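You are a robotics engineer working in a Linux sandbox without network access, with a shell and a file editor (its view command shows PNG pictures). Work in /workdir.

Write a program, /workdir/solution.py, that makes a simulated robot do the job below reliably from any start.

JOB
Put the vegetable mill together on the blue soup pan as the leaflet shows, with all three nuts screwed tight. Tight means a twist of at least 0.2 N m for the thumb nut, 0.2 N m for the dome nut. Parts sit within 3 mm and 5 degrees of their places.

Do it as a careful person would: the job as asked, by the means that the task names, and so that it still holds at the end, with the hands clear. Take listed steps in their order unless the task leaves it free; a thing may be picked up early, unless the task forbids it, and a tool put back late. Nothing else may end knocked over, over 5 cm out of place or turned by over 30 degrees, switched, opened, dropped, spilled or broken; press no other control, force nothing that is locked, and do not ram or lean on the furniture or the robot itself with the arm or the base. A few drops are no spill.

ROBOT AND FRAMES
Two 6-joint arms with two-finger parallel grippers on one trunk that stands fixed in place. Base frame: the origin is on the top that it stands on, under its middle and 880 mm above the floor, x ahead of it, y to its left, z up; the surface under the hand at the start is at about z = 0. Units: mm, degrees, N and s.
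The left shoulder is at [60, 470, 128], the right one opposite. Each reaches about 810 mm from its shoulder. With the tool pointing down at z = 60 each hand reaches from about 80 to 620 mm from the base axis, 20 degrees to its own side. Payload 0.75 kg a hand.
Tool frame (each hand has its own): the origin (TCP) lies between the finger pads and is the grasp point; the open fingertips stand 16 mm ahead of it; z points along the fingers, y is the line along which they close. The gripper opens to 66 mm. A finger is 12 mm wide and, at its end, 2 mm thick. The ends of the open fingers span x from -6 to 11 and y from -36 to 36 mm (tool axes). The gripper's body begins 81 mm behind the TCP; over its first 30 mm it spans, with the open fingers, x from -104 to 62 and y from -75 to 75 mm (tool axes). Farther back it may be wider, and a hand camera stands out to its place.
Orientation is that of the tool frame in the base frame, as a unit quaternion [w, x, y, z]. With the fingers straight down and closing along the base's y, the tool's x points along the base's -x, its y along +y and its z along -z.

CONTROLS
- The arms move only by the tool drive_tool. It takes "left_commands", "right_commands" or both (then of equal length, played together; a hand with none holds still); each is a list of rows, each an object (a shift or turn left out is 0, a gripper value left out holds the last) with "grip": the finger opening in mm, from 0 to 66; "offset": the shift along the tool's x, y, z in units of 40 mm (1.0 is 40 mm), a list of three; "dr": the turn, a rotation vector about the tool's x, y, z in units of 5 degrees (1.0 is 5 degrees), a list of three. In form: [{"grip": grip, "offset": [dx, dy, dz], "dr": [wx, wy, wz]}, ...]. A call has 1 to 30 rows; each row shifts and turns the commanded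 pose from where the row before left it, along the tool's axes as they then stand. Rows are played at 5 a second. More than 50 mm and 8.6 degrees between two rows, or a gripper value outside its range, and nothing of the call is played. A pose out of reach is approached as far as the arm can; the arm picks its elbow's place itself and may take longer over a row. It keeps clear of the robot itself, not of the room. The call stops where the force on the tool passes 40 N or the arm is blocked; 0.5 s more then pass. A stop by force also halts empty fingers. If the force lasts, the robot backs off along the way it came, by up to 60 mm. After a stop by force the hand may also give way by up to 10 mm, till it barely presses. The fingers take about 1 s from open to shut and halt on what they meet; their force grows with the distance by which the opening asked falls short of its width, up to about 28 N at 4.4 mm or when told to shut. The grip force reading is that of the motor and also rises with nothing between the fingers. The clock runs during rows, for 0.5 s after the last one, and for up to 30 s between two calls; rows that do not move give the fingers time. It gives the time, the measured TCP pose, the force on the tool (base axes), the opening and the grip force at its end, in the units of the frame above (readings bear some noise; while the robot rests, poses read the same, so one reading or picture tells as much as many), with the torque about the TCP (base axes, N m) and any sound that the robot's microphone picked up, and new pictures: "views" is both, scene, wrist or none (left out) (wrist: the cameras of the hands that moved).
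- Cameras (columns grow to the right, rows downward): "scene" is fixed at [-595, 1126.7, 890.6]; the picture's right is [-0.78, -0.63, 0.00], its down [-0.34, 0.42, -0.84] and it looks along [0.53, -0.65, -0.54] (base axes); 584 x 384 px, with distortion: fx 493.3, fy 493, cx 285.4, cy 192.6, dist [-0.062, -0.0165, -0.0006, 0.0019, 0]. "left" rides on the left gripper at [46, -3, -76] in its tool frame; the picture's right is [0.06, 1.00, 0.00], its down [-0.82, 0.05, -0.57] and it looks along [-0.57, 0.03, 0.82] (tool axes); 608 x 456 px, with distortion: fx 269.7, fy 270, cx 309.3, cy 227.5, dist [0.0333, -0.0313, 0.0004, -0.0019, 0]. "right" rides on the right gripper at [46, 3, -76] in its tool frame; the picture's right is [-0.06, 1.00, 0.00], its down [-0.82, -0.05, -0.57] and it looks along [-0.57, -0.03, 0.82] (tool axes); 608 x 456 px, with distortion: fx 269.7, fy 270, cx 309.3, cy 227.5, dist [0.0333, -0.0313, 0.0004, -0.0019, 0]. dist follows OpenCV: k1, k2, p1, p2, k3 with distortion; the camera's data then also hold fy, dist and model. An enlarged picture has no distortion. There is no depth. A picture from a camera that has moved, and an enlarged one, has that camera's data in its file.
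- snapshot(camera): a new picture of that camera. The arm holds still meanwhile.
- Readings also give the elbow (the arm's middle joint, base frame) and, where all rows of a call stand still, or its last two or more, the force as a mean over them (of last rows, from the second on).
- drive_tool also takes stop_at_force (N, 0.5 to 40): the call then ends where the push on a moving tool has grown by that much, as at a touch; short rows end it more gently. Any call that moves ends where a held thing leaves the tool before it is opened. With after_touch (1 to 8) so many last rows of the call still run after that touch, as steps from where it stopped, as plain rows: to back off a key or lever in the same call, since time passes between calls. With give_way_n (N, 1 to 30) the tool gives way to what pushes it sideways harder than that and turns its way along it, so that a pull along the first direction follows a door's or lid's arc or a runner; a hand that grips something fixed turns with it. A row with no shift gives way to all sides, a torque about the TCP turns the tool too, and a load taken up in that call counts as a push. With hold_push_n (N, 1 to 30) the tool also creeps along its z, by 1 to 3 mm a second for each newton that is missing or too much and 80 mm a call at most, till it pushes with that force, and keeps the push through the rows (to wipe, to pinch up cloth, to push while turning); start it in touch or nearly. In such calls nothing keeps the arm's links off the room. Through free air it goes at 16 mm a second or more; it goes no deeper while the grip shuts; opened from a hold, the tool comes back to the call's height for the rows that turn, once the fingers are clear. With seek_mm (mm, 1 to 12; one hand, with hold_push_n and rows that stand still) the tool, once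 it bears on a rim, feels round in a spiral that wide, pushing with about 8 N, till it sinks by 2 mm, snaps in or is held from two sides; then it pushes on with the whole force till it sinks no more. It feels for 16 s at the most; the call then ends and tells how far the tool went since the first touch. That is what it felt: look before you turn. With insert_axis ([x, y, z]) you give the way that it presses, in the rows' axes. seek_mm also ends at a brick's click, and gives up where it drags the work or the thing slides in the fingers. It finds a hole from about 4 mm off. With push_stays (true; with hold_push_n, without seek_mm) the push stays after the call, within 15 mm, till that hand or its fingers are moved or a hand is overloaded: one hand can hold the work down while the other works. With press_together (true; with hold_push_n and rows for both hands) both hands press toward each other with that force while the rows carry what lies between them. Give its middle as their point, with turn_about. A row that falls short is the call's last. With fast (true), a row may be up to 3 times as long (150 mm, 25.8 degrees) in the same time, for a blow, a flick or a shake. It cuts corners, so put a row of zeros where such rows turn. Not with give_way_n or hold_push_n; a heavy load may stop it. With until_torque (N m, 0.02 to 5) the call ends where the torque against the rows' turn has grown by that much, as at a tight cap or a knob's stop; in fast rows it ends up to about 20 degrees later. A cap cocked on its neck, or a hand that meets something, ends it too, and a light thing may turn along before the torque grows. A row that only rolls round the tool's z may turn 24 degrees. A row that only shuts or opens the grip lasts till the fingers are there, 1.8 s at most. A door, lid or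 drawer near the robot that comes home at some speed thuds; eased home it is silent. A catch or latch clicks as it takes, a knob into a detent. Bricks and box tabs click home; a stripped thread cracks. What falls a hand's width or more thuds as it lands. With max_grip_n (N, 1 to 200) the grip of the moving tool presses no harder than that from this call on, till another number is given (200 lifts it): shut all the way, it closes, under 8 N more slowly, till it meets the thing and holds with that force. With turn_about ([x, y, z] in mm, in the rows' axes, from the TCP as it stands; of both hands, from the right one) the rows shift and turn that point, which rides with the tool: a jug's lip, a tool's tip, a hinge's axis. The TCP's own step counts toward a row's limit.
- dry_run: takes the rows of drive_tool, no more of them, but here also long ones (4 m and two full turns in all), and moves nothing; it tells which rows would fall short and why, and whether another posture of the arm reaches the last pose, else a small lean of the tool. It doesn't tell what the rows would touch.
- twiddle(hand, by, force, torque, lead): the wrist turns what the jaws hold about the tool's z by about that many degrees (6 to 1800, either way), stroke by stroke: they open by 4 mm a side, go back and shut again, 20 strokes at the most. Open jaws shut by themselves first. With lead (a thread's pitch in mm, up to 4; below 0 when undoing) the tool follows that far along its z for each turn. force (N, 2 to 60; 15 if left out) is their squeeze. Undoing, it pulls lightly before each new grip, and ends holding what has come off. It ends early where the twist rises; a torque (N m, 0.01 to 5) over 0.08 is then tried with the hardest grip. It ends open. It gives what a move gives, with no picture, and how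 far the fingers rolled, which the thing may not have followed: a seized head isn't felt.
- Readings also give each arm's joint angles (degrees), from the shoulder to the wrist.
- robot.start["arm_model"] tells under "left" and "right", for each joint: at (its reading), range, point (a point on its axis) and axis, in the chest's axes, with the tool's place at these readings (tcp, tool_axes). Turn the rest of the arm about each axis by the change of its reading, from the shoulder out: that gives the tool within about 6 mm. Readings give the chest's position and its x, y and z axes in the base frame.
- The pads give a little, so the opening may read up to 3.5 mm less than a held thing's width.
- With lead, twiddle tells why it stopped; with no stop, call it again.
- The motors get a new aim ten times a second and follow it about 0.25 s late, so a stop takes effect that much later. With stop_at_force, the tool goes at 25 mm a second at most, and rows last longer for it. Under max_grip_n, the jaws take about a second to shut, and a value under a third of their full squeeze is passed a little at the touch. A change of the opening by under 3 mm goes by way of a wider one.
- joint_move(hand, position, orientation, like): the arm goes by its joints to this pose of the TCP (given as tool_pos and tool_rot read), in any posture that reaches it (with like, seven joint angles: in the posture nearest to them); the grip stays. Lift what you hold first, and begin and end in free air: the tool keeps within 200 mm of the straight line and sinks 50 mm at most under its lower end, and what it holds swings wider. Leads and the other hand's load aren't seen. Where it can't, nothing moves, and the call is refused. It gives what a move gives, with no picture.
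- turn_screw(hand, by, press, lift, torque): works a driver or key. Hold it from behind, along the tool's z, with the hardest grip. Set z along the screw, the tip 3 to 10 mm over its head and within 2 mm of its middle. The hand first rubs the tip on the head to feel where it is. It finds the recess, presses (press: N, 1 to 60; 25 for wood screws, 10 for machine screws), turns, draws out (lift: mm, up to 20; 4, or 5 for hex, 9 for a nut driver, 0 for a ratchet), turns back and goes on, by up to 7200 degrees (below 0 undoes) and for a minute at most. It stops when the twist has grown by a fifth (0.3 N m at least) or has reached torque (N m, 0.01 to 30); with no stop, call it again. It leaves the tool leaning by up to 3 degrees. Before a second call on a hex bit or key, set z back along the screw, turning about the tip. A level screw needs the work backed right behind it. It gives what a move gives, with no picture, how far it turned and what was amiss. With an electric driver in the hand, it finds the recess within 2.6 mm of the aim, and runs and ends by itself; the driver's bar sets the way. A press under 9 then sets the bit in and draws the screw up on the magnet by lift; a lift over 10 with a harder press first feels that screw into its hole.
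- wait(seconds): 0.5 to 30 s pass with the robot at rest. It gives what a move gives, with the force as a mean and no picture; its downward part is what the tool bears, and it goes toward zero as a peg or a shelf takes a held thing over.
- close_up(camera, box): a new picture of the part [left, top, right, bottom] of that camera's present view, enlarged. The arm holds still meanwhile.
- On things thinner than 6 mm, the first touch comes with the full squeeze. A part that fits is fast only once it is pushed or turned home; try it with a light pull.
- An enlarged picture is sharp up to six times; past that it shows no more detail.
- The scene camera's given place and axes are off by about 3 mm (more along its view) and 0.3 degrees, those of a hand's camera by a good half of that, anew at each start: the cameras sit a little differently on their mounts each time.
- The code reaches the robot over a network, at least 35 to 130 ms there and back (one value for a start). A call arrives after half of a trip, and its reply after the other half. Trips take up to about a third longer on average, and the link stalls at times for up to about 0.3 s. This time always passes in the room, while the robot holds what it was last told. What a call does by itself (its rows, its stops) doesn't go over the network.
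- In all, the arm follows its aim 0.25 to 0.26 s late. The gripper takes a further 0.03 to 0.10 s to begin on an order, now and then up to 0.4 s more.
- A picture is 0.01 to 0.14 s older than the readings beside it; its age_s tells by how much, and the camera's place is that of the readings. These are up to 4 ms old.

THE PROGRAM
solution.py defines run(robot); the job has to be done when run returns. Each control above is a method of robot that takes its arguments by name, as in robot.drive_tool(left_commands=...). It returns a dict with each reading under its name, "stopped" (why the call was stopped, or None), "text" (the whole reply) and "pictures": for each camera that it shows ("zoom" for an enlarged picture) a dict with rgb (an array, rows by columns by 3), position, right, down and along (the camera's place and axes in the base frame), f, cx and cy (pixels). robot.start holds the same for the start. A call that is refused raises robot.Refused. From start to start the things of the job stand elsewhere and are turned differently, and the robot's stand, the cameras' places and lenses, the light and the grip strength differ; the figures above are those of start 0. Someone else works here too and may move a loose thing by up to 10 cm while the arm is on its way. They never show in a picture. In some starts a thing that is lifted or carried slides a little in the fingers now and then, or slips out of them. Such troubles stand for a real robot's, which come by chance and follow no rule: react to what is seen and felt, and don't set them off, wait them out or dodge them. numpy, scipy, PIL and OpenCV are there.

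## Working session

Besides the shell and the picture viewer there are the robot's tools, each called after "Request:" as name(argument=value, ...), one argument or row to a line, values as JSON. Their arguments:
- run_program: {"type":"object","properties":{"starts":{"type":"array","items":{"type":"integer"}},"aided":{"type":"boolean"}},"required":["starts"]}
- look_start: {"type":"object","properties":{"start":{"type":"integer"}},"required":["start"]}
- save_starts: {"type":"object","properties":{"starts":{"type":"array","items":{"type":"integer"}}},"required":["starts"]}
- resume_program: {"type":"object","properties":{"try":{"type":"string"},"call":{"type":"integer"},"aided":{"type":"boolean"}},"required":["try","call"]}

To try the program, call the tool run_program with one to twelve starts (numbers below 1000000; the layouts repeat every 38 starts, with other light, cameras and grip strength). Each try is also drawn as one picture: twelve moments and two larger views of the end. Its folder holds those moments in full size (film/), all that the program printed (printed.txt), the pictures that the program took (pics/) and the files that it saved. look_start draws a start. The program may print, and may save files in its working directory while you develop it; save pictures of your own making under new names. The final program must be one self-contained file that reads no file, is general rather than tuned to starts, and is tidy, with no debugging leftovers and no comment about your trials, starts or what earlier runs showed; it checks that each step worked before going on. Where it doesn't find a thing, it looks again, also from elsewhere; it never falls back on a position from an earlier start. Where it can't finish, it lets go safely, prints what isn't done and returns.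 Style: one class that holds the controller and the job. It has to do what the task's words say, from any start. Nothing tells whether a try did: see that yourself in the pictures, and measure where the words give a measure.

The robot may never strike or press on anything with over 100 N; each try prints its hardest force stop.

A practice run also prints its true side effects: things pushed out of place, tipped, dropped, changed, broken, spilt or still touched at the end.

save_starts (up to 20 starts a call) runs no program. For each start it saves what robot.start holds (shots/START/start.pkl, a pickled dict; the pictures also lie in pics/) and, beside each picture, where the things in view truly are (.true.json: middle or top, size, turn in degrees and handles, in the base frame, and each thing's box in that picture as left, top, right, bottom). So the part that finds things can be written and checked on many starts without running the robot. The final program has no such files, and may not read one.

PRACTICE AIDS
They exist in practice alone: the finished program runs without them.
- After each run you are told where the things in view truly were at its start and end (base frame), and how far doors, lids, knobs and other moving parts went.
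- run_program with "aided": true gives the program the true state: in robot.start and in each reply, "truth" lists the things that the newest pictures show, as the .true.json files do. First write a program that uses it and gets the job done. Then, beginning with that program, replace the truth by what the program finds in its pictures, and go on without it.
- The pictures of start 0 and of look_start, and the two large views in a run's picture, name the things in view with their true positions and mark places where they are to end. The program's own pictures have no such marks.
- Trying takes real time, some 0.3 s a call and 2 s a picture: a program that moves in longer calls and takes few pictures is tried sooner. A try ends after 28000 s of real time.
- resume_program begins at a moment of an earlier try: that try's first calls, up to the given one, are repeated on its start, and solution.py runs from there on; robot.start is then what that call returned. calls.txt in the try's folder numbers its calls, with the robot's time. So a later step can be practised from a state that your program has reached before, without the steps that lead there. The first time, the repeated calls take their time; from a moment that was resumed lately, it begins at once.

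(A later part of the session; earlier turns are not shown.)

```bash
cd /workdir && cat src/f_planning.py
```

```text
    # ------------------------------------------------------------ keeping clear

    def load(self, hand):
        return next((name for name, thing in self.things.items() if thing.on == hand), None)

    def cloud(self, name):
        return carry(self.pose(name), SHAPES[name].cloud)

    def obstacles(self, *but):
        """Points on everything that stands on the counter."""
        clouds = [ROBOT] + [self.cloud(name) for name in self.things if name not in but and not self.holder(name)]
        if 'board' in self.things:
            clouds.append(APPLIANCES + self.pose('board')[:3, 3])
            clouds += [carry(self.beside_board(), SHAPES['leaflet'].cloud)] * ('leaflet' not in self.things)
        return np.vstack(clouds)

    def arm_cloud(self, hand):
        tool, load = self.tool(hand), self.load(hand)
        chain = [backed(tool, 110)[:3, 3], backed(tool, HAND_LENGTH)[:3, 3], elbow_at(hand, self.arms[hand].joints)]
        links = [np.linspace(a, b, 10)[:, None] + 35 * ALL_WAYS for a, b in zip(chain, chain[1:])]
        body = [dots((-25, 25), range(-75, 76, 25), -95), dots(range(-104, 65, 21), (-14, 14), -85),
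                *(dots(0, (-40, 40), z) for z in range(-70, 20, 20))]
        return np.vstack([*np.vstack(links), carry(tool, np.vstack(body)), *([self.cloud(load)] if load else [])])

    def gauge(self, hand):
        """A function that gives the free room round an arm and its load at a posture, and where the tool is then."""
        load, blocks = self.load(hand), gripper(self.arms[hand].opening)
        cloud = np.vstack([self.obstacles(), self.arm_cloud(OTHER[hand])])
        lowest = np.r_[dots(0, (-35, 35), 16), dots((-104, 64), (-30, 30), -81), dots((-60, 60), (-60, 60), -220)]
        if load:
            points, ways = carry(self.pose_in(hand, load), SHAPES[load].cloud), ALL_WAYS @ self.pose_in(hand, load)[:3, :3].T
            blocks, lowest = blocks + [np.c_[ways, (points @ ways.T).max(0)]], np.r_[lowest, points]

        def room(joints):
            tool = self.tool(hand, joints)
            return min(clearance(hand, tool, blocks, cloud), carry(tool, lowest)[:, 2].min() - 20), tool[:3, 3]
        return room

    def route(self, hand, goal):
        """Postures that lead to a true pose of the tool: over what is in the way, by as little as is safe, or round it."""
        start, finish = self.arms[hand].joints, inverse(hand, within_reach(hand, self.reading_for(hand, goal)))
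        room = self.gauge(hand)
        ends = [room(start), room(finish)]

        def free(joints):
            spare, place = room(joints)
            return spare >= min(margin, *(least - 4 + .15 * norm(place - end) for least, end in ends))

        def nearby():
            joints = np.clip((start, finish)[self.rng.integers(2)] + self.rng.normal(size=6) * .3, JOINT_MIN, JOINT_MAX)
            return np.clip(raised(hand, joints, self.rng.uniform(100, 400)), JOINT_MIN + .1, JOINT_MAX - .1)

        for margin in (25 + 3 * self.setbacks, 15):
            for height in (0, *np.arange(min(end[2] for _, end in ends) + 25, 430, 25)):
                postures = [start, raised(hand, start, height), raised(hand, finish, height), finish]
                if all(map(free, through(postures, 20)[::-1])):
                    return postures
            if postures := way_round(start, finish, free, nearby):
                return postures
        raise RuntimeError(f'the {hand} hand has no free way')

    def travel(self, hand, goal):
        if not self.arms[OTHER[hand]].parked and self.arms[OTHER[hand]].post is None:
            self.park(OTHER[hand])
        self.withdraw(hand)
        self.follow(hand, through(self.route(hand, goal), 30 if self.load(hand) else 40))

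    def park(self, hand):
        self.withdraw(hand)
        self.follow(hand, through(self.route(hand, frame(SHOULDER[hand] * (3, .85, 2.55)) @ DOWN), 40))
        self.arms[hand].parked = True

    def withdraw(self, hand):
        """Leave the work the way the hand came in: upward with a part, else backward with open fingers."""
        arm = self.arms[hand]
        if arm.way_out and self.load(hand):
            self.glide(hand, lifted(self.tool(hand), arm.way_out), 8)
        elif arm.way_out:
            self.grip(hand, arm.wide)
            self.glide(hand, backed(self.tool(hand), arm.way_out))
        arm.way_out, arm.post = 0, None
        self.bring_in_step(hand)

    # ------------------------------------------------------------ searching

    def viewpoint(self, hands, points, weights):
        """The hand and pose from which most of these points can be seen, and how well each."""
        options, cloud = [], self.obstacles()
        safe = 'leaflet' in self.things and all(arm.views >= 3 for arm in self.arms.values())
        for hand in hands:
            arm = self.arms[hand]
            free = np.pad(self.clear_of_fingers(arm.view)[1:-1, 1:-1] > .5, 1).astype(np.uint8)
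            free = np.minimum(cv2.distanceTransform(free, cv2.DIST_L2, 3) / 35, 1)
            for x, y, z, yaw, lean in self.rng.uniform((90, -380, 230 if safe else 320, -180, -10),
                                                       (420, 490, 320, 180, 20), (900, 5)):
                tool = frame((x, y, z), rz(rad(yaw)) @ ry(rad(lean))) @ DOWN
                if strain(hand, tool) < 1:
                    local = carry(inv(tool @ arm.mount), points)
                    columns, rows = pixels(arm.view, local).astype(int).clip(0, arm.view.size - 1).T
                    seen = free[rows, columns] * (local[:, 2] > 20) * np.clip(2.2 - norm(local, axis=1) / 300, 0, 1)
                    effort = 1 + .04 * np.abs(inverse(hand, tool) - arm.joints).sum() + .2 * arm.parked
                    options.append((weights @ seen / effort, effort, hand, tool, seen))
        best = (0, None)
        for most, effort, hand, tool, seen in sorted(options, key=lambda option: -option[0])[:150]:
            if most > best[0] and clearance(hand, tool, gripper(66), cloud) > 35:
                seen = seen * ~self.screened(points, (tool @ self.arms[hand].mount)[:3, 3])
                best = max(best, (weights @ seen / effort, (hand, tool, seen)), key=lambda option: option[0])
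        if best[1] is None:
            raise RuntimeError('there is no place to look from')
        return best[1]

    def view_more(self, points, weights, hands=SHOULDER):
        """Go where most is to be seen. Gives the hand, and lowers the weights of what it sees."""
        hand, tool, seen = self.viewpoint([hand for hand in hands if not self.load(hand)], points, weights)
        self.withdraw(hand)
        self.grip(hand, 66)
        self.travel(hand, tool)
        weights *= 1 - .8 * seen
        return hand

    def find(self, *names, views=14):
        """Look from one place after another until these things are found and both arms know their errors."""
        points = dots(range(-30, 520, 25), range(-460, 800, 25), 22)
        unseen, hinted = np.ones(len(points)), {}
        for _ in range(views):
            wanted = [name for name in names if name not in self.things]
            novices = [hand for hand, arm in self.arms.items() if arm.views < 3]
            if not wanted and not novices:
                return
            hints = {name: self.hints[name] for name in wanted if name in self.hints}
            hints.update({name: self.pose(name)[:3, 3] for name in self.things if novices and not wanted})
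            for name, place in hints.items():
                if name not in hinted or norm(place - hinted[name]) > 30:
                    hinted[name] = place
                    unseen += 6 * np.exp(-(norm(points[:, :2] - place[:2], axis=1) / 90) ** 2)
            unseen *= self.on_counter(points)
            hand = self.view_more(points, unseen, novices if novices and len(wanted) < 3 else SHOULDER)
            self.survey(hand)

    def inspect(self, name, *places, views=2):
        """Look at a thing and at the bowl from wherever these places on the thing show best."""
        points = carry(self.pose(name), np.vstack(places))
        weights = np.ones(len(points))
        for _ in range(views):
            self.look(self.view_more(points, weights), 'bowl', name, closely=carry(self.pose('bowl'), (0, 0, 20)))

    def need(self, *names):
        self.find(*names)
        for name in names:
            if name not in self.things:
                raise RuntimeError(f'the {name} was not found')

    # ------------------------------------------------------------ choosing hands and grasps

    def effort(self, hand, tools, blocks=(), cloud=None):
        """What it costs a hand to pass these true poses of the tool; infinite where it cannot."""
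        if any(norm(to_wrist(hand, tool)) > 625 for tool in tools):
            return np.inf
        error = inv(self.tool(hand, inverse(hand, tools[0]))) @ tools[0]
        cost = max(strain(hand, tool @ error) for tool in tools) + (inverse(hand, tools[0])[5] / 4) ** 2
        if cost < np.inf and blocks:
            room = min(clearance(hand, tool, blocks, cloud, keen=3) for tool in tools)
            return np.inf if room < 3 else cost + (max(0, 22 - room) / 6) ** 2
        return cost

    def under_tips(self, tool):
        """The room between the fingertips and the counter or the board."""
        tips = carry(tool, (0, 0, 16))
        return tips[2] - self.footing(tips)[0]

    def best_way(self, name, seats, grasps, opening, entry, origin=None):
        """The cheapest way to bring a thing, from where it is or from origin, to one of these poses, each given with a
        cost of its own. Gives (cost, hand, grasp, pose)."""
        best, cloud, blocks, costs = (np.inf, None, None, None), self.obstacles(name), gripper(opening), {}
        least = min([bias for bias, _ in seats], default=0)

        def cost(hand, tool, height):
            key = hand, height, (tool.round(2) + 0.).tobytes()
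            if key not in costs:
                costs[key] = self.effort(hand, [tool, lifted(tool, height), backed(tool, 22)], blocks, cloud)
            return costs[key]

        if origin is None and self.holder(name):
            starts = [(-least, self.holder(name), self.pose_in(name, self.holder(name)))]
        else:
            origin = self.pose(name) if origin is None else origin
            starts = [(bias - least + self.setbacks * self.rng.random() + cost(hand, origin @ grasp, 18), hand, grasp)
                      for hand in SHOULDER for bias, grasp in grasps if self.under_tips(origin @ grasp) > -1.5]
        for price, hand, grasp in sorted(starts, key=lambda start: start[0]):
            for bias, seat in seats:
                if price + bias < best[0]:
                    best = cheapest([best, (price + bias + cost(hand, seat @ grasp, entry + 8), hand, grasp, seat)])
        return best

    def turner(self, nut):
        """The cost and the hand for turning a nut that stands at this point."""
        return cheapest([(self.effort(hand, [plumb(hand, nut + (0, 0, z), 0) for z in (22, 34)]), hand)
                         for hand in SHOULDER])

    def knob_hold(self, axle, yaws, cloud):
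        """The best way for the second hand to hold the crank at one of these yaws, as (cost, hand, yaw, grasp)."""
        hand, blocks, best = OTHER[self.turner(axle + (0, 0, 95))[1]], gripper(50), (np.inf, None, 0, None)
        for (bias, grasp), yaw in product(STRADDLES, yaws):
            if bias < best[0]:
                tool = upright(*axle, yaw) @ grasp
                best = cheapest([best, (bias + self.effort(hand, [tool, backed(tool, 50)], blocks, cloud), hand, yaw, grasp)])
        return best

    def ease_of(self, bowl):
        """What it would cost to turn the nuts and hold the crank with the bowl in this pose, and to have its
        handle over the other parts."""
        cost = sum(self.turner(carry(bowl, point))[0] for point in ((STUD, 0, 89), (-STUD, 0, 89), (0, 0, 103)))
        if cost < np.inf:
            cloud = np.vstack([self.obstacles(*PARTS), carry(bowl, SHAPES['bowl'].cloud)])
            cost += self.knob_hold(carry(bowl, (0, 0, 8)), range(0, 360, 15), cloud)[0]
        ways = [norm((self.pose(name)[:3, 3] - carry(bowl, (0, -170, 0)))[:2]) for name in PARTS if name in self.things]
        return cost + sum(max(0, 130 - way) / 30 for way in ways[1:])

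    def seats(self, name):
        """The poses in which a part may be put on the mill, each with what it costs later on."""
        seats = [self.pose(PARTS[name].on) @ seat for seat in PARTS[name].seats]
        if name == 'bowl':
            return [(min(self.ease_of(seat), 50), seat) for seat in seats]
        if name == 'paddle':
            yaw = self.knob_hold(seats[0][:3, 3], range(0, 360, 10), self.obstacles('paddle'))[2]
            return [(min(2, abs(wrapped(yaw_of(seat) - yaw)) / 10), seat) for seat in seats]
        taken = [self.pose(nut)[:3, 3] for nut in NUTS if name in NUTS and nut in self.done]
        return [(0, seat) for seat in seats if all(norm(seat[:3, 3] - place) > STUD for place in taken)]

    def room_at(self, name, poses):
        """How far a thing would be from all others in each of these poses."""
        tree = KDTree(self.obstacles(name))
        return [tree.query(carry(pose, SHAPES[name].cloud))[0].min() for pose in poses]

    def free_places(self, name, hands):
        """Poses in which a part can stand on the counter, each with a cost: it should be near these hands and alone."""
        places = np.array([point for point in dots(range(60, 400, 30), range(-240, 700, 30), 0)
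                           if self.footing(point) == (0, 0)])
        rooms = KDTree(self.obstacles(name)[:, :2]).query(places[:, :2])[0]
        costs = (np.maximum(0, 120 - rooms) / 25 + norm(places - self.pose(name)[:3, 3], axis=1) / 300
                 + sum(np.maximum(0, norm(places - SHOULDER[hand], axis=1) - 560) / 25 for hand in hands))
        options = [(costs[i], upright(*places[i], yaw)) for i in [i for i in np.argsort(costs) if rooms[i] > 35][:24]
                   for yaw in range(0, 360, 30)]
        return [option for option, room in zip(options, self.room_at(name, [pose for _, pose in options])) if room > 18]

    def next_move(self, name):
        """How to move a part next, as (hand, grasp, base, pose): onto its seat, or, where one hand can hardly do that,
        onto a free place on the counter."""
        part, seats = PARTS[name], self.seats(name)
        hold, detour = (part.grasps, part.opening), 50 if name in ('bowl', 'paddle') or self.holder(name) else 4
        cost, hand, grasp, seat = self.best_way(name, seats, *hold, part.entry + part.rest)
        best, places = (cost, hand, grasp, part.on, seat), self.free_places(name, SHOULDER) if cost > detour else []
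        for tries in range(30):
            first, hand, grasp, place = self.best_way(name, places, *hold, 10)
            if first + detour + tries >= best[0]:
                break
            second = self.best_way(name, seats, *hold, part.entry + part.rest, place)[0]
            best = cheapest([best, (first + detour + second, hand, grasp, None, place)])
            places = [(bias, other) for bias, other in places if norm(other[:3, 3] - place[:3, 3]) > 1
                      or len(part.seats) < 3 and other is not place]
        if best[1] is None:
            raise RuntimeError(f'no hand can move the {name}')
        return *best[1:4], inv(self.pose(best[3])) @ best[4]
```

```bash
cd /workdir && cat src/a_geometry.py src/b_shapes.py
```

```text
"""Put the vegetable mill together on the soup pan.

The hand cameras find the parts by colour and fit their outlines. One Kalman filter holds the poses of all
parts together with the errors of both arms, so every picture improves both. Each part is picked, looked at in
the fingers, lowered by feel and checked on its seat; what one hand cannot bring all the way is handed over
by way of the counter. Lengths are in mm; poses are 4 x 4 matrices.
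"""
import copy
from itertools import product, takewhile
from types import SimpleNamespace

import cv2
import numpy as np
from numpy import degrees as deg, radians as rad
from numpy.linalg import inv, norm
from scipy.spatial import ConvexHull, KDTree
from scipy.spatial.transform import Rotation


# ---------------------------------------------------------------- poses

def ry(angle):
    c, s = np.cos(angle), np.sin(angle)
    return np.array([[c, 0, s], [0, 1, 0], [-s, 0, c]])


def rz(angle):
    c, s = np.cos(angle), np.sin(angle)
    return np.array([[c, -s, 0], [s, c, 0], [0, 0, 1]])


def frame(position=(0, 0, 0), rotation=np.eye(3)):
    pose = np.eye(4)
    pose[:3, :3], pose[:3, 3] = rotation, position
    return pose


def upright(x=0, y=0, z=0, yaw=0):
    return frame((x, y, z), rz(rad(yaw)))


def step(change):
    """The pose of a shift and a rotation vector."""
    return frame(change[:3], cv2.Rodrigues(np.array(change[3:], float))[0])


def gap(a, b):
    """The step that leads from pose a to pose b, in a's axes."""
    return np.r_[(b[:3, 3] - a[:3, 3]) @ a[:3, :3], Rotation.from_matrix(a[:3, :3].T @ b[:3, :3]).as_rotvec()]


def carry(pose, points):
    return np.asarray(points, float) @ pose[:3, :3].T + pose[:3, 3]


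def lifted(pose, height):
    return upright(z=height) @ pose


def backed(tool, distance):
    return tool @ upright(z=-distance)


def yaw_of(pose):
    return deg(np.arctan2(pose[1, 0], pose[0, 0]))


def level(pose):
    """The pose as seen from above: on the counter and without its tilt."""
    return upright(*pose[:2, 3], 0, yaw_of(pose))


def wrapped(angle, period=360):
    return (angle + period / 2) % period - period / 2


def spread(across, height, tilt, yaw):
    """Standard deviations of a pose, from mm and degrees."""
    return np.r_[across, across, height, rad([tilt, tilt, yaw])]


# ---------------------------------------------------------------- arms

SHOULDER = {'left': np.array([60, 470, 128.]), 'right': np.array([60, -470, 128.])}
OTHER = {'left': 'right', 'right': 'left'}
UPPER_ARM, FOREARM, HAND_LENGTH, ELBOW_CRANK = 305.94, 300., 200., np.arctan2(60, 300)
JOINT_MIN, JOINT_MAX = rad([-170, -100, 20, -170, 5, -172]), rad([170, 68, 174, 170, 123, 172])
JOINT_STIFFNESS = np.array([75, 76, 145, 32, 38, 14.])
JOINT_STICTION = rad([.15, 1., .52, .16, .28, .15])
LEVERS = np.array([550, 550, 400, 250, 250, 120])
DOWN = frame(rotation=np.diag([-1., 1, -1]))


def elbow_at(hand, joints):
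    return SHOULDER[hand] + rz(joints[0]) @ ry(joints[1] + ELBOW_CRANK)[:, 2] * UPPER_ARM


def forward(hand, joints):
    forearm = rz(joints[0]) @ ry(joints[1] + joints[2])
    tool = forearm @ rz(joints[3]) @ ry(joints[4]) @ rz(joints[5])
    return frame(elbow_at(hand, joints) + forearm[:, 2] * FOREARM + tool[:, 2] * HAND_LENGTH, tool)


def jacobian(hand, joints):
    tool, elbow, base = forward(hand, joints), elbow_at(hand, joints), rz(joints[0])
    forearm = base @ ry(joints[1] + joints[2])
    axes = np.array([base[:, 2], base[:, 1], base[:, 1], forearm[:, 2], forearm @ rz(joints[3])[:, 1], tool[:3, 2]])
    pivots = np.array([SHOULDER[hand]] * 2 + [elbow] + [elbow + forearm[:, 2] * FOREARM] * 3)
    return np.c_[np.cross(axes, tool[:3, 3] - pivots), axes].T


def to_wrist(hand, tool):
    return tool[:3, 3] - tool[:3, 2] * HAND_LENGTH - SHOULDER[hand]


def inverse(hand, tool):
    wrist = to_wrist(hand, tool)
    swing, length = np.arctan2(wrist[1], wrist[0]), norm(wrist)
    bend = np.arccos(np.clip((length ** 2 - UPPER_ARM ** 2 - FOREARM ** 2) / (2 * UPPER_ARM * FOREARM), -1, 1))
    lean = np.arccos(wrist[2] / length) - np.arctan2(FOREARM * np.sin(bend), UPPER_ARM + FOREARM * np.cos(bend))
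    rest = (rz(swing) @ ry(lean + bend)).T @ tool[:3, :3]
    return np.array([swing, lean - ELBOW_CRANK, bend + ELBOW_CRANK, np.arctan2(rest[1, 2], rest[0, 2]),
                     np.arccos(np.clip(rest[2, 2], -1, 1)), np.arctan2(rest[2, 1], -rest[2, 0])])


def strain(hand, tool):
    """What a tool pose costs the arm: 0 at ease, more near its limits, infinite beyond them."""
    length = norm(to_wrist(hand, tool))
    if not 150 < length < 602.5:
        return np.inf
    joints = inverse(hand, tool)
    spare = deg(np.minimum(joints - JOINT_MIN, JOINT_MAX - joints))[[0, 1, 3, 4, 5]].min()
    return np.inf if spare < 7 else (max(0, length - 560) / 22) ** 2 + (max(0, 20 - spare) / 10) ** 2


def raised(hand, joints, height):
    """The posture with the tool lifted to that height, drawn in where the arm is too short for it."""
    tool = forward(hand, joints)
    wrist = to_wrist(hand, tool)
    high = wrist + [0, 0, max(0, height - tool[2, 3])]
    high[:2] *= min(1, np.sqrt(max(max(585, norm(wrist)) ** 2 - high[2] ** 2, 1e4)) / norm(high[:2]))
    return np.clip(inverse(hand, frame(high - wrist) @ tool), JOINT_MIN, JOINT_MAX)


def through(postures, pace):
    """Postures along a chain of them, so close that no part of the hand moves much more than pace."""
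    path = []
    for a, b in zip(postures, postures[1:]):
        count = int(np.ceil((np.abs(b - a) * LEVERS).max() / pace - .01))
        path += list(np.linspace(a, b, count + 1)[1:])
    return path or [postures[-1]]


def read_pose(reply, hand):
    return frame(reply[hand + '_tool_pos'], Rotation.from_quat(np.roll(reply[hand + '_tool_rot'], -1)).as_matrix())


# ---------------------------------------------------------------- shapes
# An edge is an array of points with their tangents. A tube (end, radius, end, radius, samples) shows two edges
# that depend on the eye. Skins (cone bands) and blocks (convex, as planes) hide what lies behind them.

def curve(points):
    tangents = points[2:] - points[:-2]
    return np.c_[points[1:-1], tangents / norm(tangents, axis=1, keepdims=True)]


def ring(radius, z, count, x=0, span=(0, 360), flute=0, rise=0):
    share = (np.arange(-1, count + 1) + .5) / count
    angle = rad(span[0] + share * (span[1] - span[0]))
    radius = radius - flute * np.cos(12 * angle)
    return curve(np.c_[x + radius * np.cos(angle), radius * np.sin(angle), z + rise * share])


def line(a, b, count):
    return curve(np.linspace(a, b, count + 2))


def oblong(x0, x1, y0, y1, z, along_x, along_y, corner=0):
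    return np.vstack([line((x0 + corner, y, z), (x1 - corner, y, z), along_x) for y in (y0, y1)]
                     + [line((x, y0 + corner, z), (x, y1 - corner, z), along_y) for x in (x0, x1)])


def post(r0, z0, r1, z1, count, x=0):
    return (x, 0, z0), r0, (x, 0, z1), r1, count


def flanks(eye, a, ra, b, rb, count):
    a, b = np.array(a, float), np.array(b, float)
    axis = (b - a) / norm(b - a)
    height = (eye - a) @ axis
    out = eye - a - height * axis
    cosine = (ra + (rb - ra) * height / norm(b - a)) / (norm(out) + 1e-6)
    if abs(cosine) > .95:
        return np.zeros((0, 6))
    sides = [(cosine * out + s * np.sqrt(1 - cosine ** 2) * np.cross(axis, out)) / norm(out) for s in (1, -1)]
    return np.vstack([line(a + ra * side, b + rb * side, count) for side in sides])


def lathe(*profile, x=0):
    return [(x, *a, b[0], b[1] + 1e-3) for a, b in zip(profile, profile[1:])]


def box(x0, x1, y0, y1, z0, z1, shrink=.3):
    return np.c_[np.r_[-np.eye(3), np.eye(3)], np.array([-x0, -y0, -z0, x1, y1, z1]) - shrink]


def hull(points, grow=0):
    planes = ConvexHull(points).equations
    return np.c_[planes[:, :3], grow - planes[:, 3]]


def shape(edges, tubes=(), skins=(), blocks=(), filling=()):
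    """A thing's model; its cloud is a thin set of points on it for keeping clear of it."""
    edges = np.vstack(edges)
    cloud = np.vstack([edges, *filling, *(flanks(np.array([900, 700, 0.]), *tube) for tube in tubes)])[:, :3]
    cloud = cloud[np.unique(np.floor(cloud / 6), axis=0, return_index=True)[1]]
    return SimpleNamespace(edges=edges, tubes=tubes, skins=np.array(skins, float), blocks=blocks, cloud=cloud)


def hidden(points, eye, model):
    """Which points the model hides from the eye."""
    distance = norm(eye - points, axis=1, keepdims=True)
    ray = (eye - points) / distance
    points, result = points + ray, np.zeros(len(points), bool)
    with np.errstate(all='ignore'):
        if len(model.skins):
            centre, r0, z0, r1, z1 = model.skins.T
            x, y, z = points[:, :1] - centre, points[:, 1:2], points[:, 2:] - z0
            radius, growth = r0 + (r1 - r0) / (z1 - z0) * z, (r1 - r0) / (z1 - z0) * ray[:, 2:]
            a = ray[:, :1] ** 2 + ray[:, 1:2] ** 2 - growth ** 2
            b = x * ray[:, :1] + y * ray[:, 1:2] - radius * growth
            root = np.sqrt(b * b - a * (x * x + y * y - radius ** 2))
            for way in ((root - b) / a, (-root - b) / a):
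                share = (z + way * ray[:, 2:]) / (z1 - z0)
                result |= ((way > 0) & (way < distance) & (share >= 0) & (share <= 1)).any(1)
        for planes in model.blocks:
            slope = ray @ planes[:, :3].T
            way = (planes[:, 3] - points @ planes[:, :3].T) / slope
            enter, leave = np.where(slope < 0, way, 0).max(1), np.where(slope >= 0, way, 1e9).min(1)
            result |= np.maximum(enter, 0) < np.minimum(leave, distance[:, 0])
    return result


def fingers(opening):
    """The fingers as the hand's camera sees them, in the tool frame."""
    edges, blocks = [], []
    for side in (1, -1):
        tip = np.array([(7.3, .2, 16.5), (-1.4, 0, 16.5), (-22, 5, -52), (7.3, 2, 16.5), (19, 22, -40),
                        (19, 4, -37), (-22, 24, -55), (-25, 6, -60)])
        root = np.array([(x, y, z) for y in (3.5, 27)
                         for x, z in ((19, -36), (25, -40), (27, -47), (20, -58), (-20, -60), (-20, -75), (10, -75))])
        tip, root = [(points + [0, opening / 2, 0]) * [1, side, 1] for points in (tip, root)]
        edges += [line(tip[0], tip[1], 6), line(tip[1], tip[2], 24), line(tip[3], .3 * tip[3] + .7 * tip[4], 16)]
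        blocks += [hull(tip, 2), hull(root, 1.7)]
    return shape(edges, blocks=blocks)


def gripper(opening):
    """The room that the gripper takes, as blocks in the tool frame."""
    finger = np.array([(x, opening / 2 + y, z) for z, xs, thick in ((16, (-4, 9), 2.5), (-45, (-22, 27), 25),
                                                                    (-81, (-22, 22), 28))
                       for x in xs for y in (0, thick)])
    return [hull(finger), hull(finger * [1, -1, 1]), box(-30, 30, -75, 75, -110, -81), box(30, 64, -14, 14, -97, -73),
            box(-104, -30, -24, 24, -140, -81), box(-35, 35, -35, 35, -235, -110)]


# Each part has its origin at its foot, on its axis; that of the crank is under its square hole.
BOTH = (1, -1)
STUD, KNOB = 108, 66.5
NUTS = ('nut 1', 'nut 2')
PAGE = np.array([[1, 0, 0], [0, .5, -.866], [0, .866, .5]])
SHAPES = {
    'pan': shape(
        [ring(87.8, 85, 120), ring(82.7, 85, 120), ring(83.4, 6, 60)],
        [post(83.2, 10, 86.7, 75, 14)] + [((s * 108.8, -15, 68.6), 4.2, (s * 108.8, 15, 68.6), 4.2, 12) for s in BOTH]
        + [((s * 90, t * 23, 67.7), 4.2, (s * 106, t * 20, 67.6), 4.2, 6) for s in BOTH for t in BOTH],
        lathe((0, 3), (80.2, 3), (83, 83.5), (87.2, 83.5), (82.2, 0)),
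        filling=[ring(85, z, 60) for z in (30, 58)]),
    'bowl': shape(
        [ring(98.1, 70, 120), ring(94.8, 70, 120), ring(49.8, 2.9, 80), ring(61.1, 11.9, 60), ring(92.2, 14.7, 80)]
        + [oblong(x, x + 30, -13.9, 13.9, 74.1, 10, 10) for x in (93, -123)]
        + [ring(2.2, 94, 6, s * STUD) for s in BOTH] + [oblong(-11, 11, -184.4, -113, z, 4, 16, 5) for z in (72.6, 61)],
        [post(2.8, 77, 2.8, 92, 6, s * STUD) for s in BOTH],
        lathe((50.3, 0), (50.3, 2.6), (61.4, 2.6), (61.6, 11.6), (95.1, 69.7), (97.6, 69.7), (64.1, 14.4), (91.7, 14.4))
        + [skin for s in BOTH for skin in lathe((2.6, 73), (2.6, 92), x=s * STUD)],
        [box(x, x + 30, -13.9, 13.9, 70, 74.1) for x in (93, -123)] + [box(-11, 11, -184.4, -113, 61, 72.6)],
        [ring(61 + .587 * (z - 12), z, 60) for z in (26, 41, 56)]),
    'board': shape([oblong(-137.5, 137.5, -125, 125, z, 40, 40, 4) for z in (9, 0)],
                   blocks=[box(-137.3, 137.3, -124.8, 124.8, 0, 8.8)]),
    'leaflet': shape(
        [oblong(-210, 210, 2, 308, 0, 40, 30) @ np.kron(np.eye(2), PAGE.T)],
        blocks=[hull([PAGE @ (x, y, z) for x in (-209, 209) for y in (1, 296) for z in (-.5, -3)])],
        filling=[line((x, -9, -15), (x, 162, 281), 17) for x in range(-210, 211, 20)]
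        + [line((x, 0, 0), (x, 193, 0), 12) for x in (-210, 210)]),
    'disc': shape([ring(60, 3, 100), ring(11.1, 18, 30), ring(4.2, 18, 20)], [post(11.1, 4, 11.1, 17, 6)],
                  lathe((59.5, 0), (59.5, 2.5), (10.8, 2.5), (10.8, 17.5), (0, 17.5))),
    'paddle': shape(
        [ring(10.8, 25.5, 24), ring(5.5, 78.4, 16), ring(2.1, 100.5, 6), ring(56, 3.6, 70, span=(-90, -360), rise=20.8),
         line((0, -12, 22), (0, -56, 3.2), 36), line((12, 0, 24.2), (56, 0, 24.4), 36), oblong(-3.7, 3.7, -3.7, 3.7, 89, 5, 5)]
        + [line((s * 3.7, t * 3.7, 79.5), (s * 3.7, t * 3.7, 89), 4) for s in BOTH for t in BOTH],
        [post(5.5, 27.5, 5.5, 78.4, 16), post(2.9, 90, 2.9, 98, 5)],
        lathe((10.5, 25.2), (5.2, 25.2), (5.2, 78.1), (0, 78.1), (2.5, 89), (2.5, 99), (0, 99)),
        [box(-3.7, 3.7, -3.7, 3.7, 70, 89)]
        + [hull([rz(rad(-90 - angle)) @ point for angle in range(first, first + 46, 15)
                 for point in ((12, 0, 20), (55, 0, 2 + .077 * angle))]) for first in range(0, 270, 45)],
        [ring(30, 22, 16), ring(4, 0, 4)]),
    'spring': shape([ring(radius, z, count, rise=4.75) for radius, z, count in ((8.35, 35.25, 36), (6.95, 35.25, 30), (8.4, 0, 48))],
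                    [post(8.8, 3, 8.8, 36, 10)], lathe((8, 3), (8, 34))),
    'bar': shape([oblong(-122, 122, -12.9, 12.9, z, 40, 5, 7) for z in (7.7, .3)] + [ring(6.1, 8, 24)]
                 + [ring(3.6, 8, 16, s * STUD) for s in BOTH], blocks=[box(-122, 122, -12.9, 12.9, .5, 7.5)]),
    'nut': shape([ring(13, z, 48, flute=.45) for z in (16, 5.1)] + [ring(3.1, 16, 16)],
                 skins=lathe((12.5, 5.1), (12.5, 15.7), (0, 15.7))),
    'crank': shape(
        [oblong(-4, 4, -4, 4, 11.1, 5, 5), ring(7.8, 11.1, 12, KNOB), ring(11.4, 44.2, 16, KNOB), ring(7.1, 50, 14, KNOB)]
        + [line((0, s * 10.5, z), (KNOB, s * 10.5, z), 20) for s in BOTH for z in (11.1, 0)]
        + [ring(10.5, z, 10, x, span) for z in (11.1, 0) for x, span in ((-1.8, (90, 270)), (68, (-90, 90)))],
        [post(7.8, 11.1, 11.4, 30, 8, KNOB), post(11.4, 30, 11.4, 44.2, 4, KNOB)],
        lathe((7.5, 11.1), (11.1, 30), (11.1, 44.2), (6.8, 49.7), (0, 49.7), x=KNOB)
        + [skin for x in (-1.8, 68) for skin in lathe((10.1, 0), (10.1, 10.8), (0, 10.8), x=x)],
        [box(0, KNOB, -10.5, 10.5, 0, 11.1)]),
    'dome': shape([ring(12.5, .4, 48, flute=.4), ring(12.4, 13.5, 36), ring(11, 17.3, 36)], [post(12.8, 2, 12.8, 12, 5)],
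                  lathe((12, .4), (12, 12.5), (10.7, 17), (0, 17)), filling=[ring(4, 20, 4)]),
}
SHAPES['nut 1'] = SHAPES['nut 2'] = SHAPES.pop('nut')
```

```bash
cd /workdir && cat build.py harness.py ed.py sm.sh o.sh nl.sh 2>/dev/null; ls; ls runs | tail -15
```

```text
import sys
ORDER=('a_geometry','b_shapes','c_vision','c2_parts','d_control','e_looking','f_planning','g_job')
def source():
    out=''
    for f in ORDER:
        t=open(f'/workdir/src/{f}.py').read().rstrip('\n')
        out+=t+('\n\n' if f in('d_control','e_looking','f_planning') else '\n\n\n')
    return out.rstrip('\n')+'\n'
if __name__=='__main__':
    s=source(); open('/workdir/core.py','w').write(s)
    if len(sys.argv)>1 and sys.argv[1]=='final': open('/workdir/solution.py','w').write(s)
    else: open('/workdir/solution.py','w').write(s+'\n\nOPT=dict('+','.join(sys.argv[1:])+')\n'+open('/workdir/harness.py').read())
import os,pickle,sys,time,traceback
from PIL import Image
NAMES={'vegetable mill leaflet':'leaflet','enamel soup pan':'pan','sieve disc':'disc','cross bar':'bar','mill parts board':'board','mill bowl':'bowl','mill paddle':'paddle','thumb nut':'nut','dome nut':'dome','mill spring':'spring','mill crank':'crank'}
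def truth_pose(x):
    R=rz(rad(x['yaw'])); p=np.array([*x['centre'][:2],x['foot_top_z'][0]]); n=NAMES[x['name']]
    p=p+R@{'bowl':[0,43.5,0],'crank':[-33.3,0,0],'leaflet':[0,-96,0]}.get(n,[0,0,0])
    return frame(p,R@rz(np.pi/2) if n=='board' else R)
def F(v,d=1): return '('+' '.join(f'{x:.{d}f}' for x in np.ravel(v))+')'
def G6(g): return F(np.r_[g[:3],deg(g[3:])])
class Stop(Exception): pass
class Dev(Mill):
    def __init__(s,robot):
        s.n=0; s.base=0; s.first=0; s.truth=[]; s.out=open('out.txt','w'); os.makedirs('o',exist_ok=True); os.makedirs('ck',exist_ok=True); os.makedirs('r',exist_ok=True); s.t0=time.process_time(); s.bad=[]; s.clock=0
        if OPT.get('ck'):
            s.__dict__.update(pickle.load(open('/workdir/'+OPT['ck'],'rb'))); s.robot=robot
            for a in s.arms.values(): a.view.rgb=a.view.smooth=None; a.__dict__.setdefault('post',None)
            s.take_readings(robot.start)
        else: Mill.__init__(s,robot)
    def say(s,*a): print(s.n,*a,file=s.out,flush=True)
    def mark(s,folder='ck'):
        d={k:v for k,v in s.__dict__.items() if k not in('robot','out','t0','bad','views')}
        d['arms']={h:SimpleNamespace(**{**vars(a),'view':SimpleNamespace(**{**vars(a.view),'rgb':None,'smooth':None,'fields':{},'colours':None})}) for h,a in s.arms.items()}
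        pickle.dump(d,open(f'{folder}/{s.n}.pkl','wb'))
    def steps(s): return Mill.steps(s)[s.first:OPT.get('last',99)]
    def attempt(s,action,*args):
        names=[x[1:] for x in Mill.steps(s)]
        if (action,*args) in names: s.first=names.index((action,*args))
        elif OPT.get('stay'): return
        def logged(*a):
            s.mark(); s.say('STEP',action.__name__,*a,'try',s.setbacks,'clock',round(s.clock),'cpu',round(time.process_time()-s.t0))
            try: action(*a)
            except RuntimeError as e:
                s.say('TROUBLE',e,'@',[f.name for f in traceback.extract_tb(e.__traceback__)][1:]); s.bad.append(str(e))
                if len(s.bad)>OPT.get('bad',99): raise Stop
                raise
        return Mill.attempt(s,logged,*args)
    def call(s,control,**k):
        try: r=Mill.call(s,control,**k)
        except RuntimeError as e: s.say('REFUSED',control,e.__cause__); raise
        s.n+=1; s.clock=r.get('clock',s.clock)
        if r.get('pictures'): pickle.dump((control,k,{c:{**p,'rgb':cv2.imencode('.png',p['rgb'],[cv2.IMWRITE_PNG_COMPRESSION,1])[1]} for c,p in r['pictures'].items()},r.get('truth')),open(f'r/p{s.n}.pkl','wb'))
        if 'truth' in r and r.get('pictures'): s.truth=r['truth']
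        s.newest=r.get('truth')
        extra=[l for l in r.get('text','').split('\n') if l and not l.startswith(('left_','right_','chest','clock')) and 'picture' not in l]
        if control in('drive_tool','joint_move') and (r.get('stopped') or any(w in l for l in extra for w in('sound','hear','reach','crack','thud'))): s.say('  TEXT',' | '.join(extra)[:260])
        for h in SHOULDER:
            if h+'_contact_force' in r: s.__dict__['f_'+h]=np.array(r[h+'_contact_force'])
        return r
    def picture(s,hand,at=None,times=3):
        v=Mill.picture(s,hand,at,times); v.n=s.n; s.views=getattr(s,'views',[])+[v]; return v
    def flush(s,tag,names=()):
        for v in s.__dict__.pop('views',[]):
            im=np.clip(v.rgb,0,255).astype('u1').copy()
            for m in s.things:
                if m in s.covered() and m not in names: continue
                P=inv(s.eye(v.hand))@s.pose(m); X=s.outline(v,m)(P)
                for u in pixels(v,carry(P,X[:,:3])).round().astype(int): im[u[1],u[0]]=(0,255,0) if v.fits.get(m,0)>=FITS else (255,0,255)
            Image.fromarray(im).save(f'o/{v.n:04}.jpg',quality=92,subsampling=0)
            s.say(' ',tag,v.n,v.hand[0],' '.join(f"{'*'*(m in names)}{m.replace(' ','')[:4]}:{q*100:.0f}" for m,q in v.fits.items()))
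        for m in names:
            if m in s.things: s.cmp(m)
    def true(s,m):
        T=[(norm(truth_pose(x)[:3,3]-s.pose(m)[:3,3]),truth_pose(x),x) for x in s.truth if NAMES.get(x['name'])==m.rstrip(' 12')]
        return min(T,key=lambda t:t[0])[1:] if T else (None,None)
    def cmp(s,m):
        O,x=s.true(m)
        if O is not None:
            E=s.pose(m); s.say('     cmp',m,'est-true',F(E[:3,3]-O[:3,3]),'yaw %.0f'%wrapped(yaw_of(E)-yaw_of(O),180)*(len(LOOKS[m].yaws)>1),'tilt %.1f/%s'%(deg(np.arccos(min(1,E[2,2]))),x['tilt']),'true',F(O[:3,3],0),x['yaw'])
    def look(s,hand,*names,closely=None):
        s.job=('look',(hand,*names),dict(closely=closely)); s.mark('r'); r=Mill.look(s,hand,*names,closely=closely); s.flush('look',names); return r
    def survey(s,hand,*old):
        s.job=('survey',(hand,),{}); s.mark('r'); had=set(s.things); Mill.survey(s,hand); s.flush('survey',[m for m in s.things if m not in had])
    def command(s,hand,path,**k):
        a=s.arms[hand]; rec=[hand,s.n,inverse(hand,a.command),a.joints.copy(),a.lag.copy(),np.array(path),s.load(hand),s.clock]
        Mill.command(s,hand,path,**k); pickle.dump(rec+[a.joints.copy(),a.felt_lag.copy(),s.clock],open('cmd.pkl','ab'))
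    def keep_post(s,hand):
        a=s.arms[hand]
        if a.post is not None: o=s.off(hand,a.post); Mill.keep_post(s,hand); s.say('  post',o,s.off(hand,a.post))
    def route(s,hand,goal):
        t=time.process_time(); p=Mill.route(s,hand,goal); s.say('  route',hand[0],F(goal[:3,3],0),'z',[int(forward(hand,q)[2,3]) for q in p],'q',F(deg(p[-1]),0),'%.1fs'%(time.process_time()-t)); return p
    def best_way(s,name,*a,**k):
        b=Mill.best_way(s,name,*a,**k); s.say('  way',name,'%.1f'%b[0],b[1],*([F(b[2][:3,3],0),'lean %.0f'%deg(np.arccos(min(1,-b[2][2,2]))),F(b[3][:3,3],0)] if b[1] else [])); return b
    def off(s,hand,T):
        A=s.tool(hand); return G6(np.r_[A[:3,3]-T[:3,3],Rotation.from_matrix(A[:3,:3]@T[:3,:3].T).as_rotvec()])
    def settle(s,hand,tool,within=.7):
        n=s.n; Mill.settle(s,hand,tool,within); s.say('  settle',s.n-n,s.off(hand,tool))
    def close_on(s,hand,name,width):
        try: Mill.close_on(s,hand,name,width)
        finally: s.say('  closed',name,s.arms[hand].opening)
    def pick(s,hand,name,grasp):
        t=Mill.pick(s,hand,name,grasp); s.say('  INHAND',name,G6(gap(inv(grasp)@t,s.pose_in(hand,name)))); return t
    def sink(s,hand,goal):
        s.trace=[]; Mill.sink(s,hand,goal); s.say('  SINK',s.off(hand,goal),' '.join('%.1f/%.0f'%(z-goal[2,3],f) for z,f in s.trace[-9:])); s.trace=None
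    def glide(s,hand,tool,*a,**k):
        Mill.glide(s,hand,tool,*a,**k)
        if getattr(s,'trace',None) is not None: s.trace.append((s.tool(hand)[2,3],s.__dict__['f_'+hand][2]))
    def seated(s,name):
        r=Mill.seated(s,name); g=s.off_seat(name)[1]
        if norm(g[:3])<60: s.say('  seated',name,r,G6(g))
        return r
    def roll(s,hand,angle,*a,**k):
        r=Mill.roll(s,hand,angle,*a,**k)
        if angle>-20: s.say('  roll %.0f'%angle,'stop'*r,'q %.0f'%deg(s.arms[hand].joints[5]),s.nut_truth(hand),'twist %.2f'%s.arms[hand].twist)
        return r
    def nut_truth(s,hand):
        L=getattr(s,'newest',None) or []; T={NAMES.get(x['name']):x for x in L}; at=s.tool(hand)[:3,3]
        N=[x for x in L if 'nut' in x['name'] and norm(x['centre'][:2]-at[:2])<15]; base='paddle' if N and 'dome' in N[0]['name'] else 'bowl'
        tail='Fz%.0f op%.1f'%(s.__dict__['f_'+hand][2],s.arms[hand].opening)
        if not N or base not in T: return '- '+tail
        return 'rel%d/z%d/y%d%s '%(wrapped(N[0]['yaw']-T[base]['yaw']),N[0]['foot_top_z'][0],T[base]['yaw'],'/o%d'%wrapped(T['crank']['yaw']-T[base]['yaw'],90) if base=='paddle' and 'crank' in T else '')+tail
    def slide(s,name,goal,*a):
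        s.say('  SLIDE',name,G6(gap(goal,s.pose_in(s.things[name].on,name)))); Mill.slide(s,name,goal,*a); s.say('  SLID',name,G6(gap(goal,s.pose_in(s.things[name].on,name))))
def run(robot):
    m=Dev(robot)
    try: exec(open('/workdir/'+OPT['xp']).read(),{**globals(),'m':m}) if OPT.get('xp') else m.work()
    except Stop: pass
    except Exception: m.say(traceback.format_exc()); print(traceback.format_exc()[-400:])
    m.say('END clock',round(m.clock),'cpu',round(time.process_time()-m.t0),*[f'\n   {n} {G6(m.off_seat(n)[1])}' for n in m.done if n in m.things])
import glob
def sub(old,new,count=1):
    hits=[f for f in sorted(glob.glob('/workdir/src/*.py'))+['/workdir/harness.py'] if old in open(f).read()]
    n=sum(open(f).read().count(old) for f in hits)
    assert n==count,(n,hits,old[:70])
    for f in hits:
        t=open(f).read(); open(f,'w').write(t.replace(old,new))
#!/bin/bash
for r in /workdir/runs/$1*; do echo "== $(basename $r)"; awk '$2=="STEP"{printf "%s%s:%s%s ",(NR>1&&t?"\n":""),$1,substr($3,1,7),($4=="try"?"":"-"$4); t=0} $2=="TROUBLE"{sub(/ @ \[/," @"); gsub(/[\x27,\]]/,""); printf "\n   %s",substr($0,1,175); t=1} $2=="END"{print "\n"$0} /Traceback|Error/{print}' $r/out.txt; done
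#!/bin/bash
# o.sh run from-call [to-call] : compact log
d=$(ls -d /workdir/runs/$1 2>/dev/null || ls -d /workdir/runs/$1* | tail -1)
awk -v a=${2:-0} -v b=${3:-99999} '($1+0>=a && $1+0<=b) || $1 !~ /^[0-9]/' $d/out.txt | python3 -c "
import sys,re
out=[]
for l in sys.stdin:
    l=l.rstrip()
    m=re.match(r'\d+ +cmp (.*?) est-true (\(.*?\)) *(yaw \S+)? *tilt (\S+) true (\(.*?\)) (\S+)',l)
    if m: out[-1]+=f' |{m[1][:4]}{m[2]}'+(' y'+m[3][4:] if m[3] else '')+(' t'+m[4] if float(m[4].split('/')[0])>1.5 or float(m[4].split('/')[1])>1.5 else '')+(m[5] if '$T' else '')
    elif ' way ' in l and 'inf None' in l: pass
    else:
        l=re.sub(r' +',' ',l)
        l=re.sub(r' (look|survey) \d+ (.) (.*)',lambda m:' '+m[1][0]+m[2]+' '+' '.join(w for w in m[3].split() if w[0]=='*' or int(w.split(':')[1])<45 or w[:4] in('bowl','pan:')),l)
        l=re.sub(r' z \[.*\] q',' q',l)
        out.append(l)
print('\n'.join(x[:230] for x in out))"
#!/bin/bash
# per-grip nut log: run from to
awk -v a=$2 -v b=$3 '$1>=a&&$1<=b{ if($2=="STEP"||$2=="TROUBLE") printf "\n%s",substr($0,1,70); if($2=="closed") {printf "\n %s c%s",$1,$NF; n=0}; if($2=="roll"){ big=($3>100); tw=$NF; sub(/^0\./,"",tw); if(big) printf " [%s q%s %s %s %s]",($4=="stop"?"S":""),$(NF-5),$(NF-4),$(NF-3),tw; else {split($(NF-4),p,"/"); sub(/rel/,"",p[1]); if(n==0) printf " %s %s",$(NF-4),$(NF-3); printf " %s:%s",p[1],tw; n++} } } END{print ""}' /workdir/runs/$1/out.txt
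__pycache__
armfit.py
ba.py
ba0.pkl
ba1.pkl
ba2.py
build.py
ck
core.py
ctl.py
dev.py
dims.json
e1.py
ed.py
est.py
fine.py
geo.py
grid.py
harness.py
harness_names.py
kin.py
lay.py
mem.sh
nl.sh
o.sh
osh.py
ov.py
parts.py
pics
plan.py
rep.sh
rig.py
rp.py
runs
sheet.py
shots
show.py
sm.sh
solution.py
src
start0
t1.py
t_cal.py
t_cen.py
t_cmd.py
t_cue.py
t_dbg.py
t_dbg2.py
t_det.py
t_dome.py
t_edge.py
t_est.py
t_grip.py
t_leaf.py
t_mast.py
t_mv.py
t_nut.py
t_off.py
t_one.py
t_plan.py
t_rel.py
t_sp.py
t_sp2.py
t_sp3.py
t_sp4.py
t_st.py
t_sur.py
tt.py
tw.sh
v
vis.py
xp.py
040_start2
041_start43
041_start50
042_start50
043_start50
044_start50
045_start50
046_start39
046_start44
046_start48
046_start52
046_start55
046_start57
046_start59
046_start81
```

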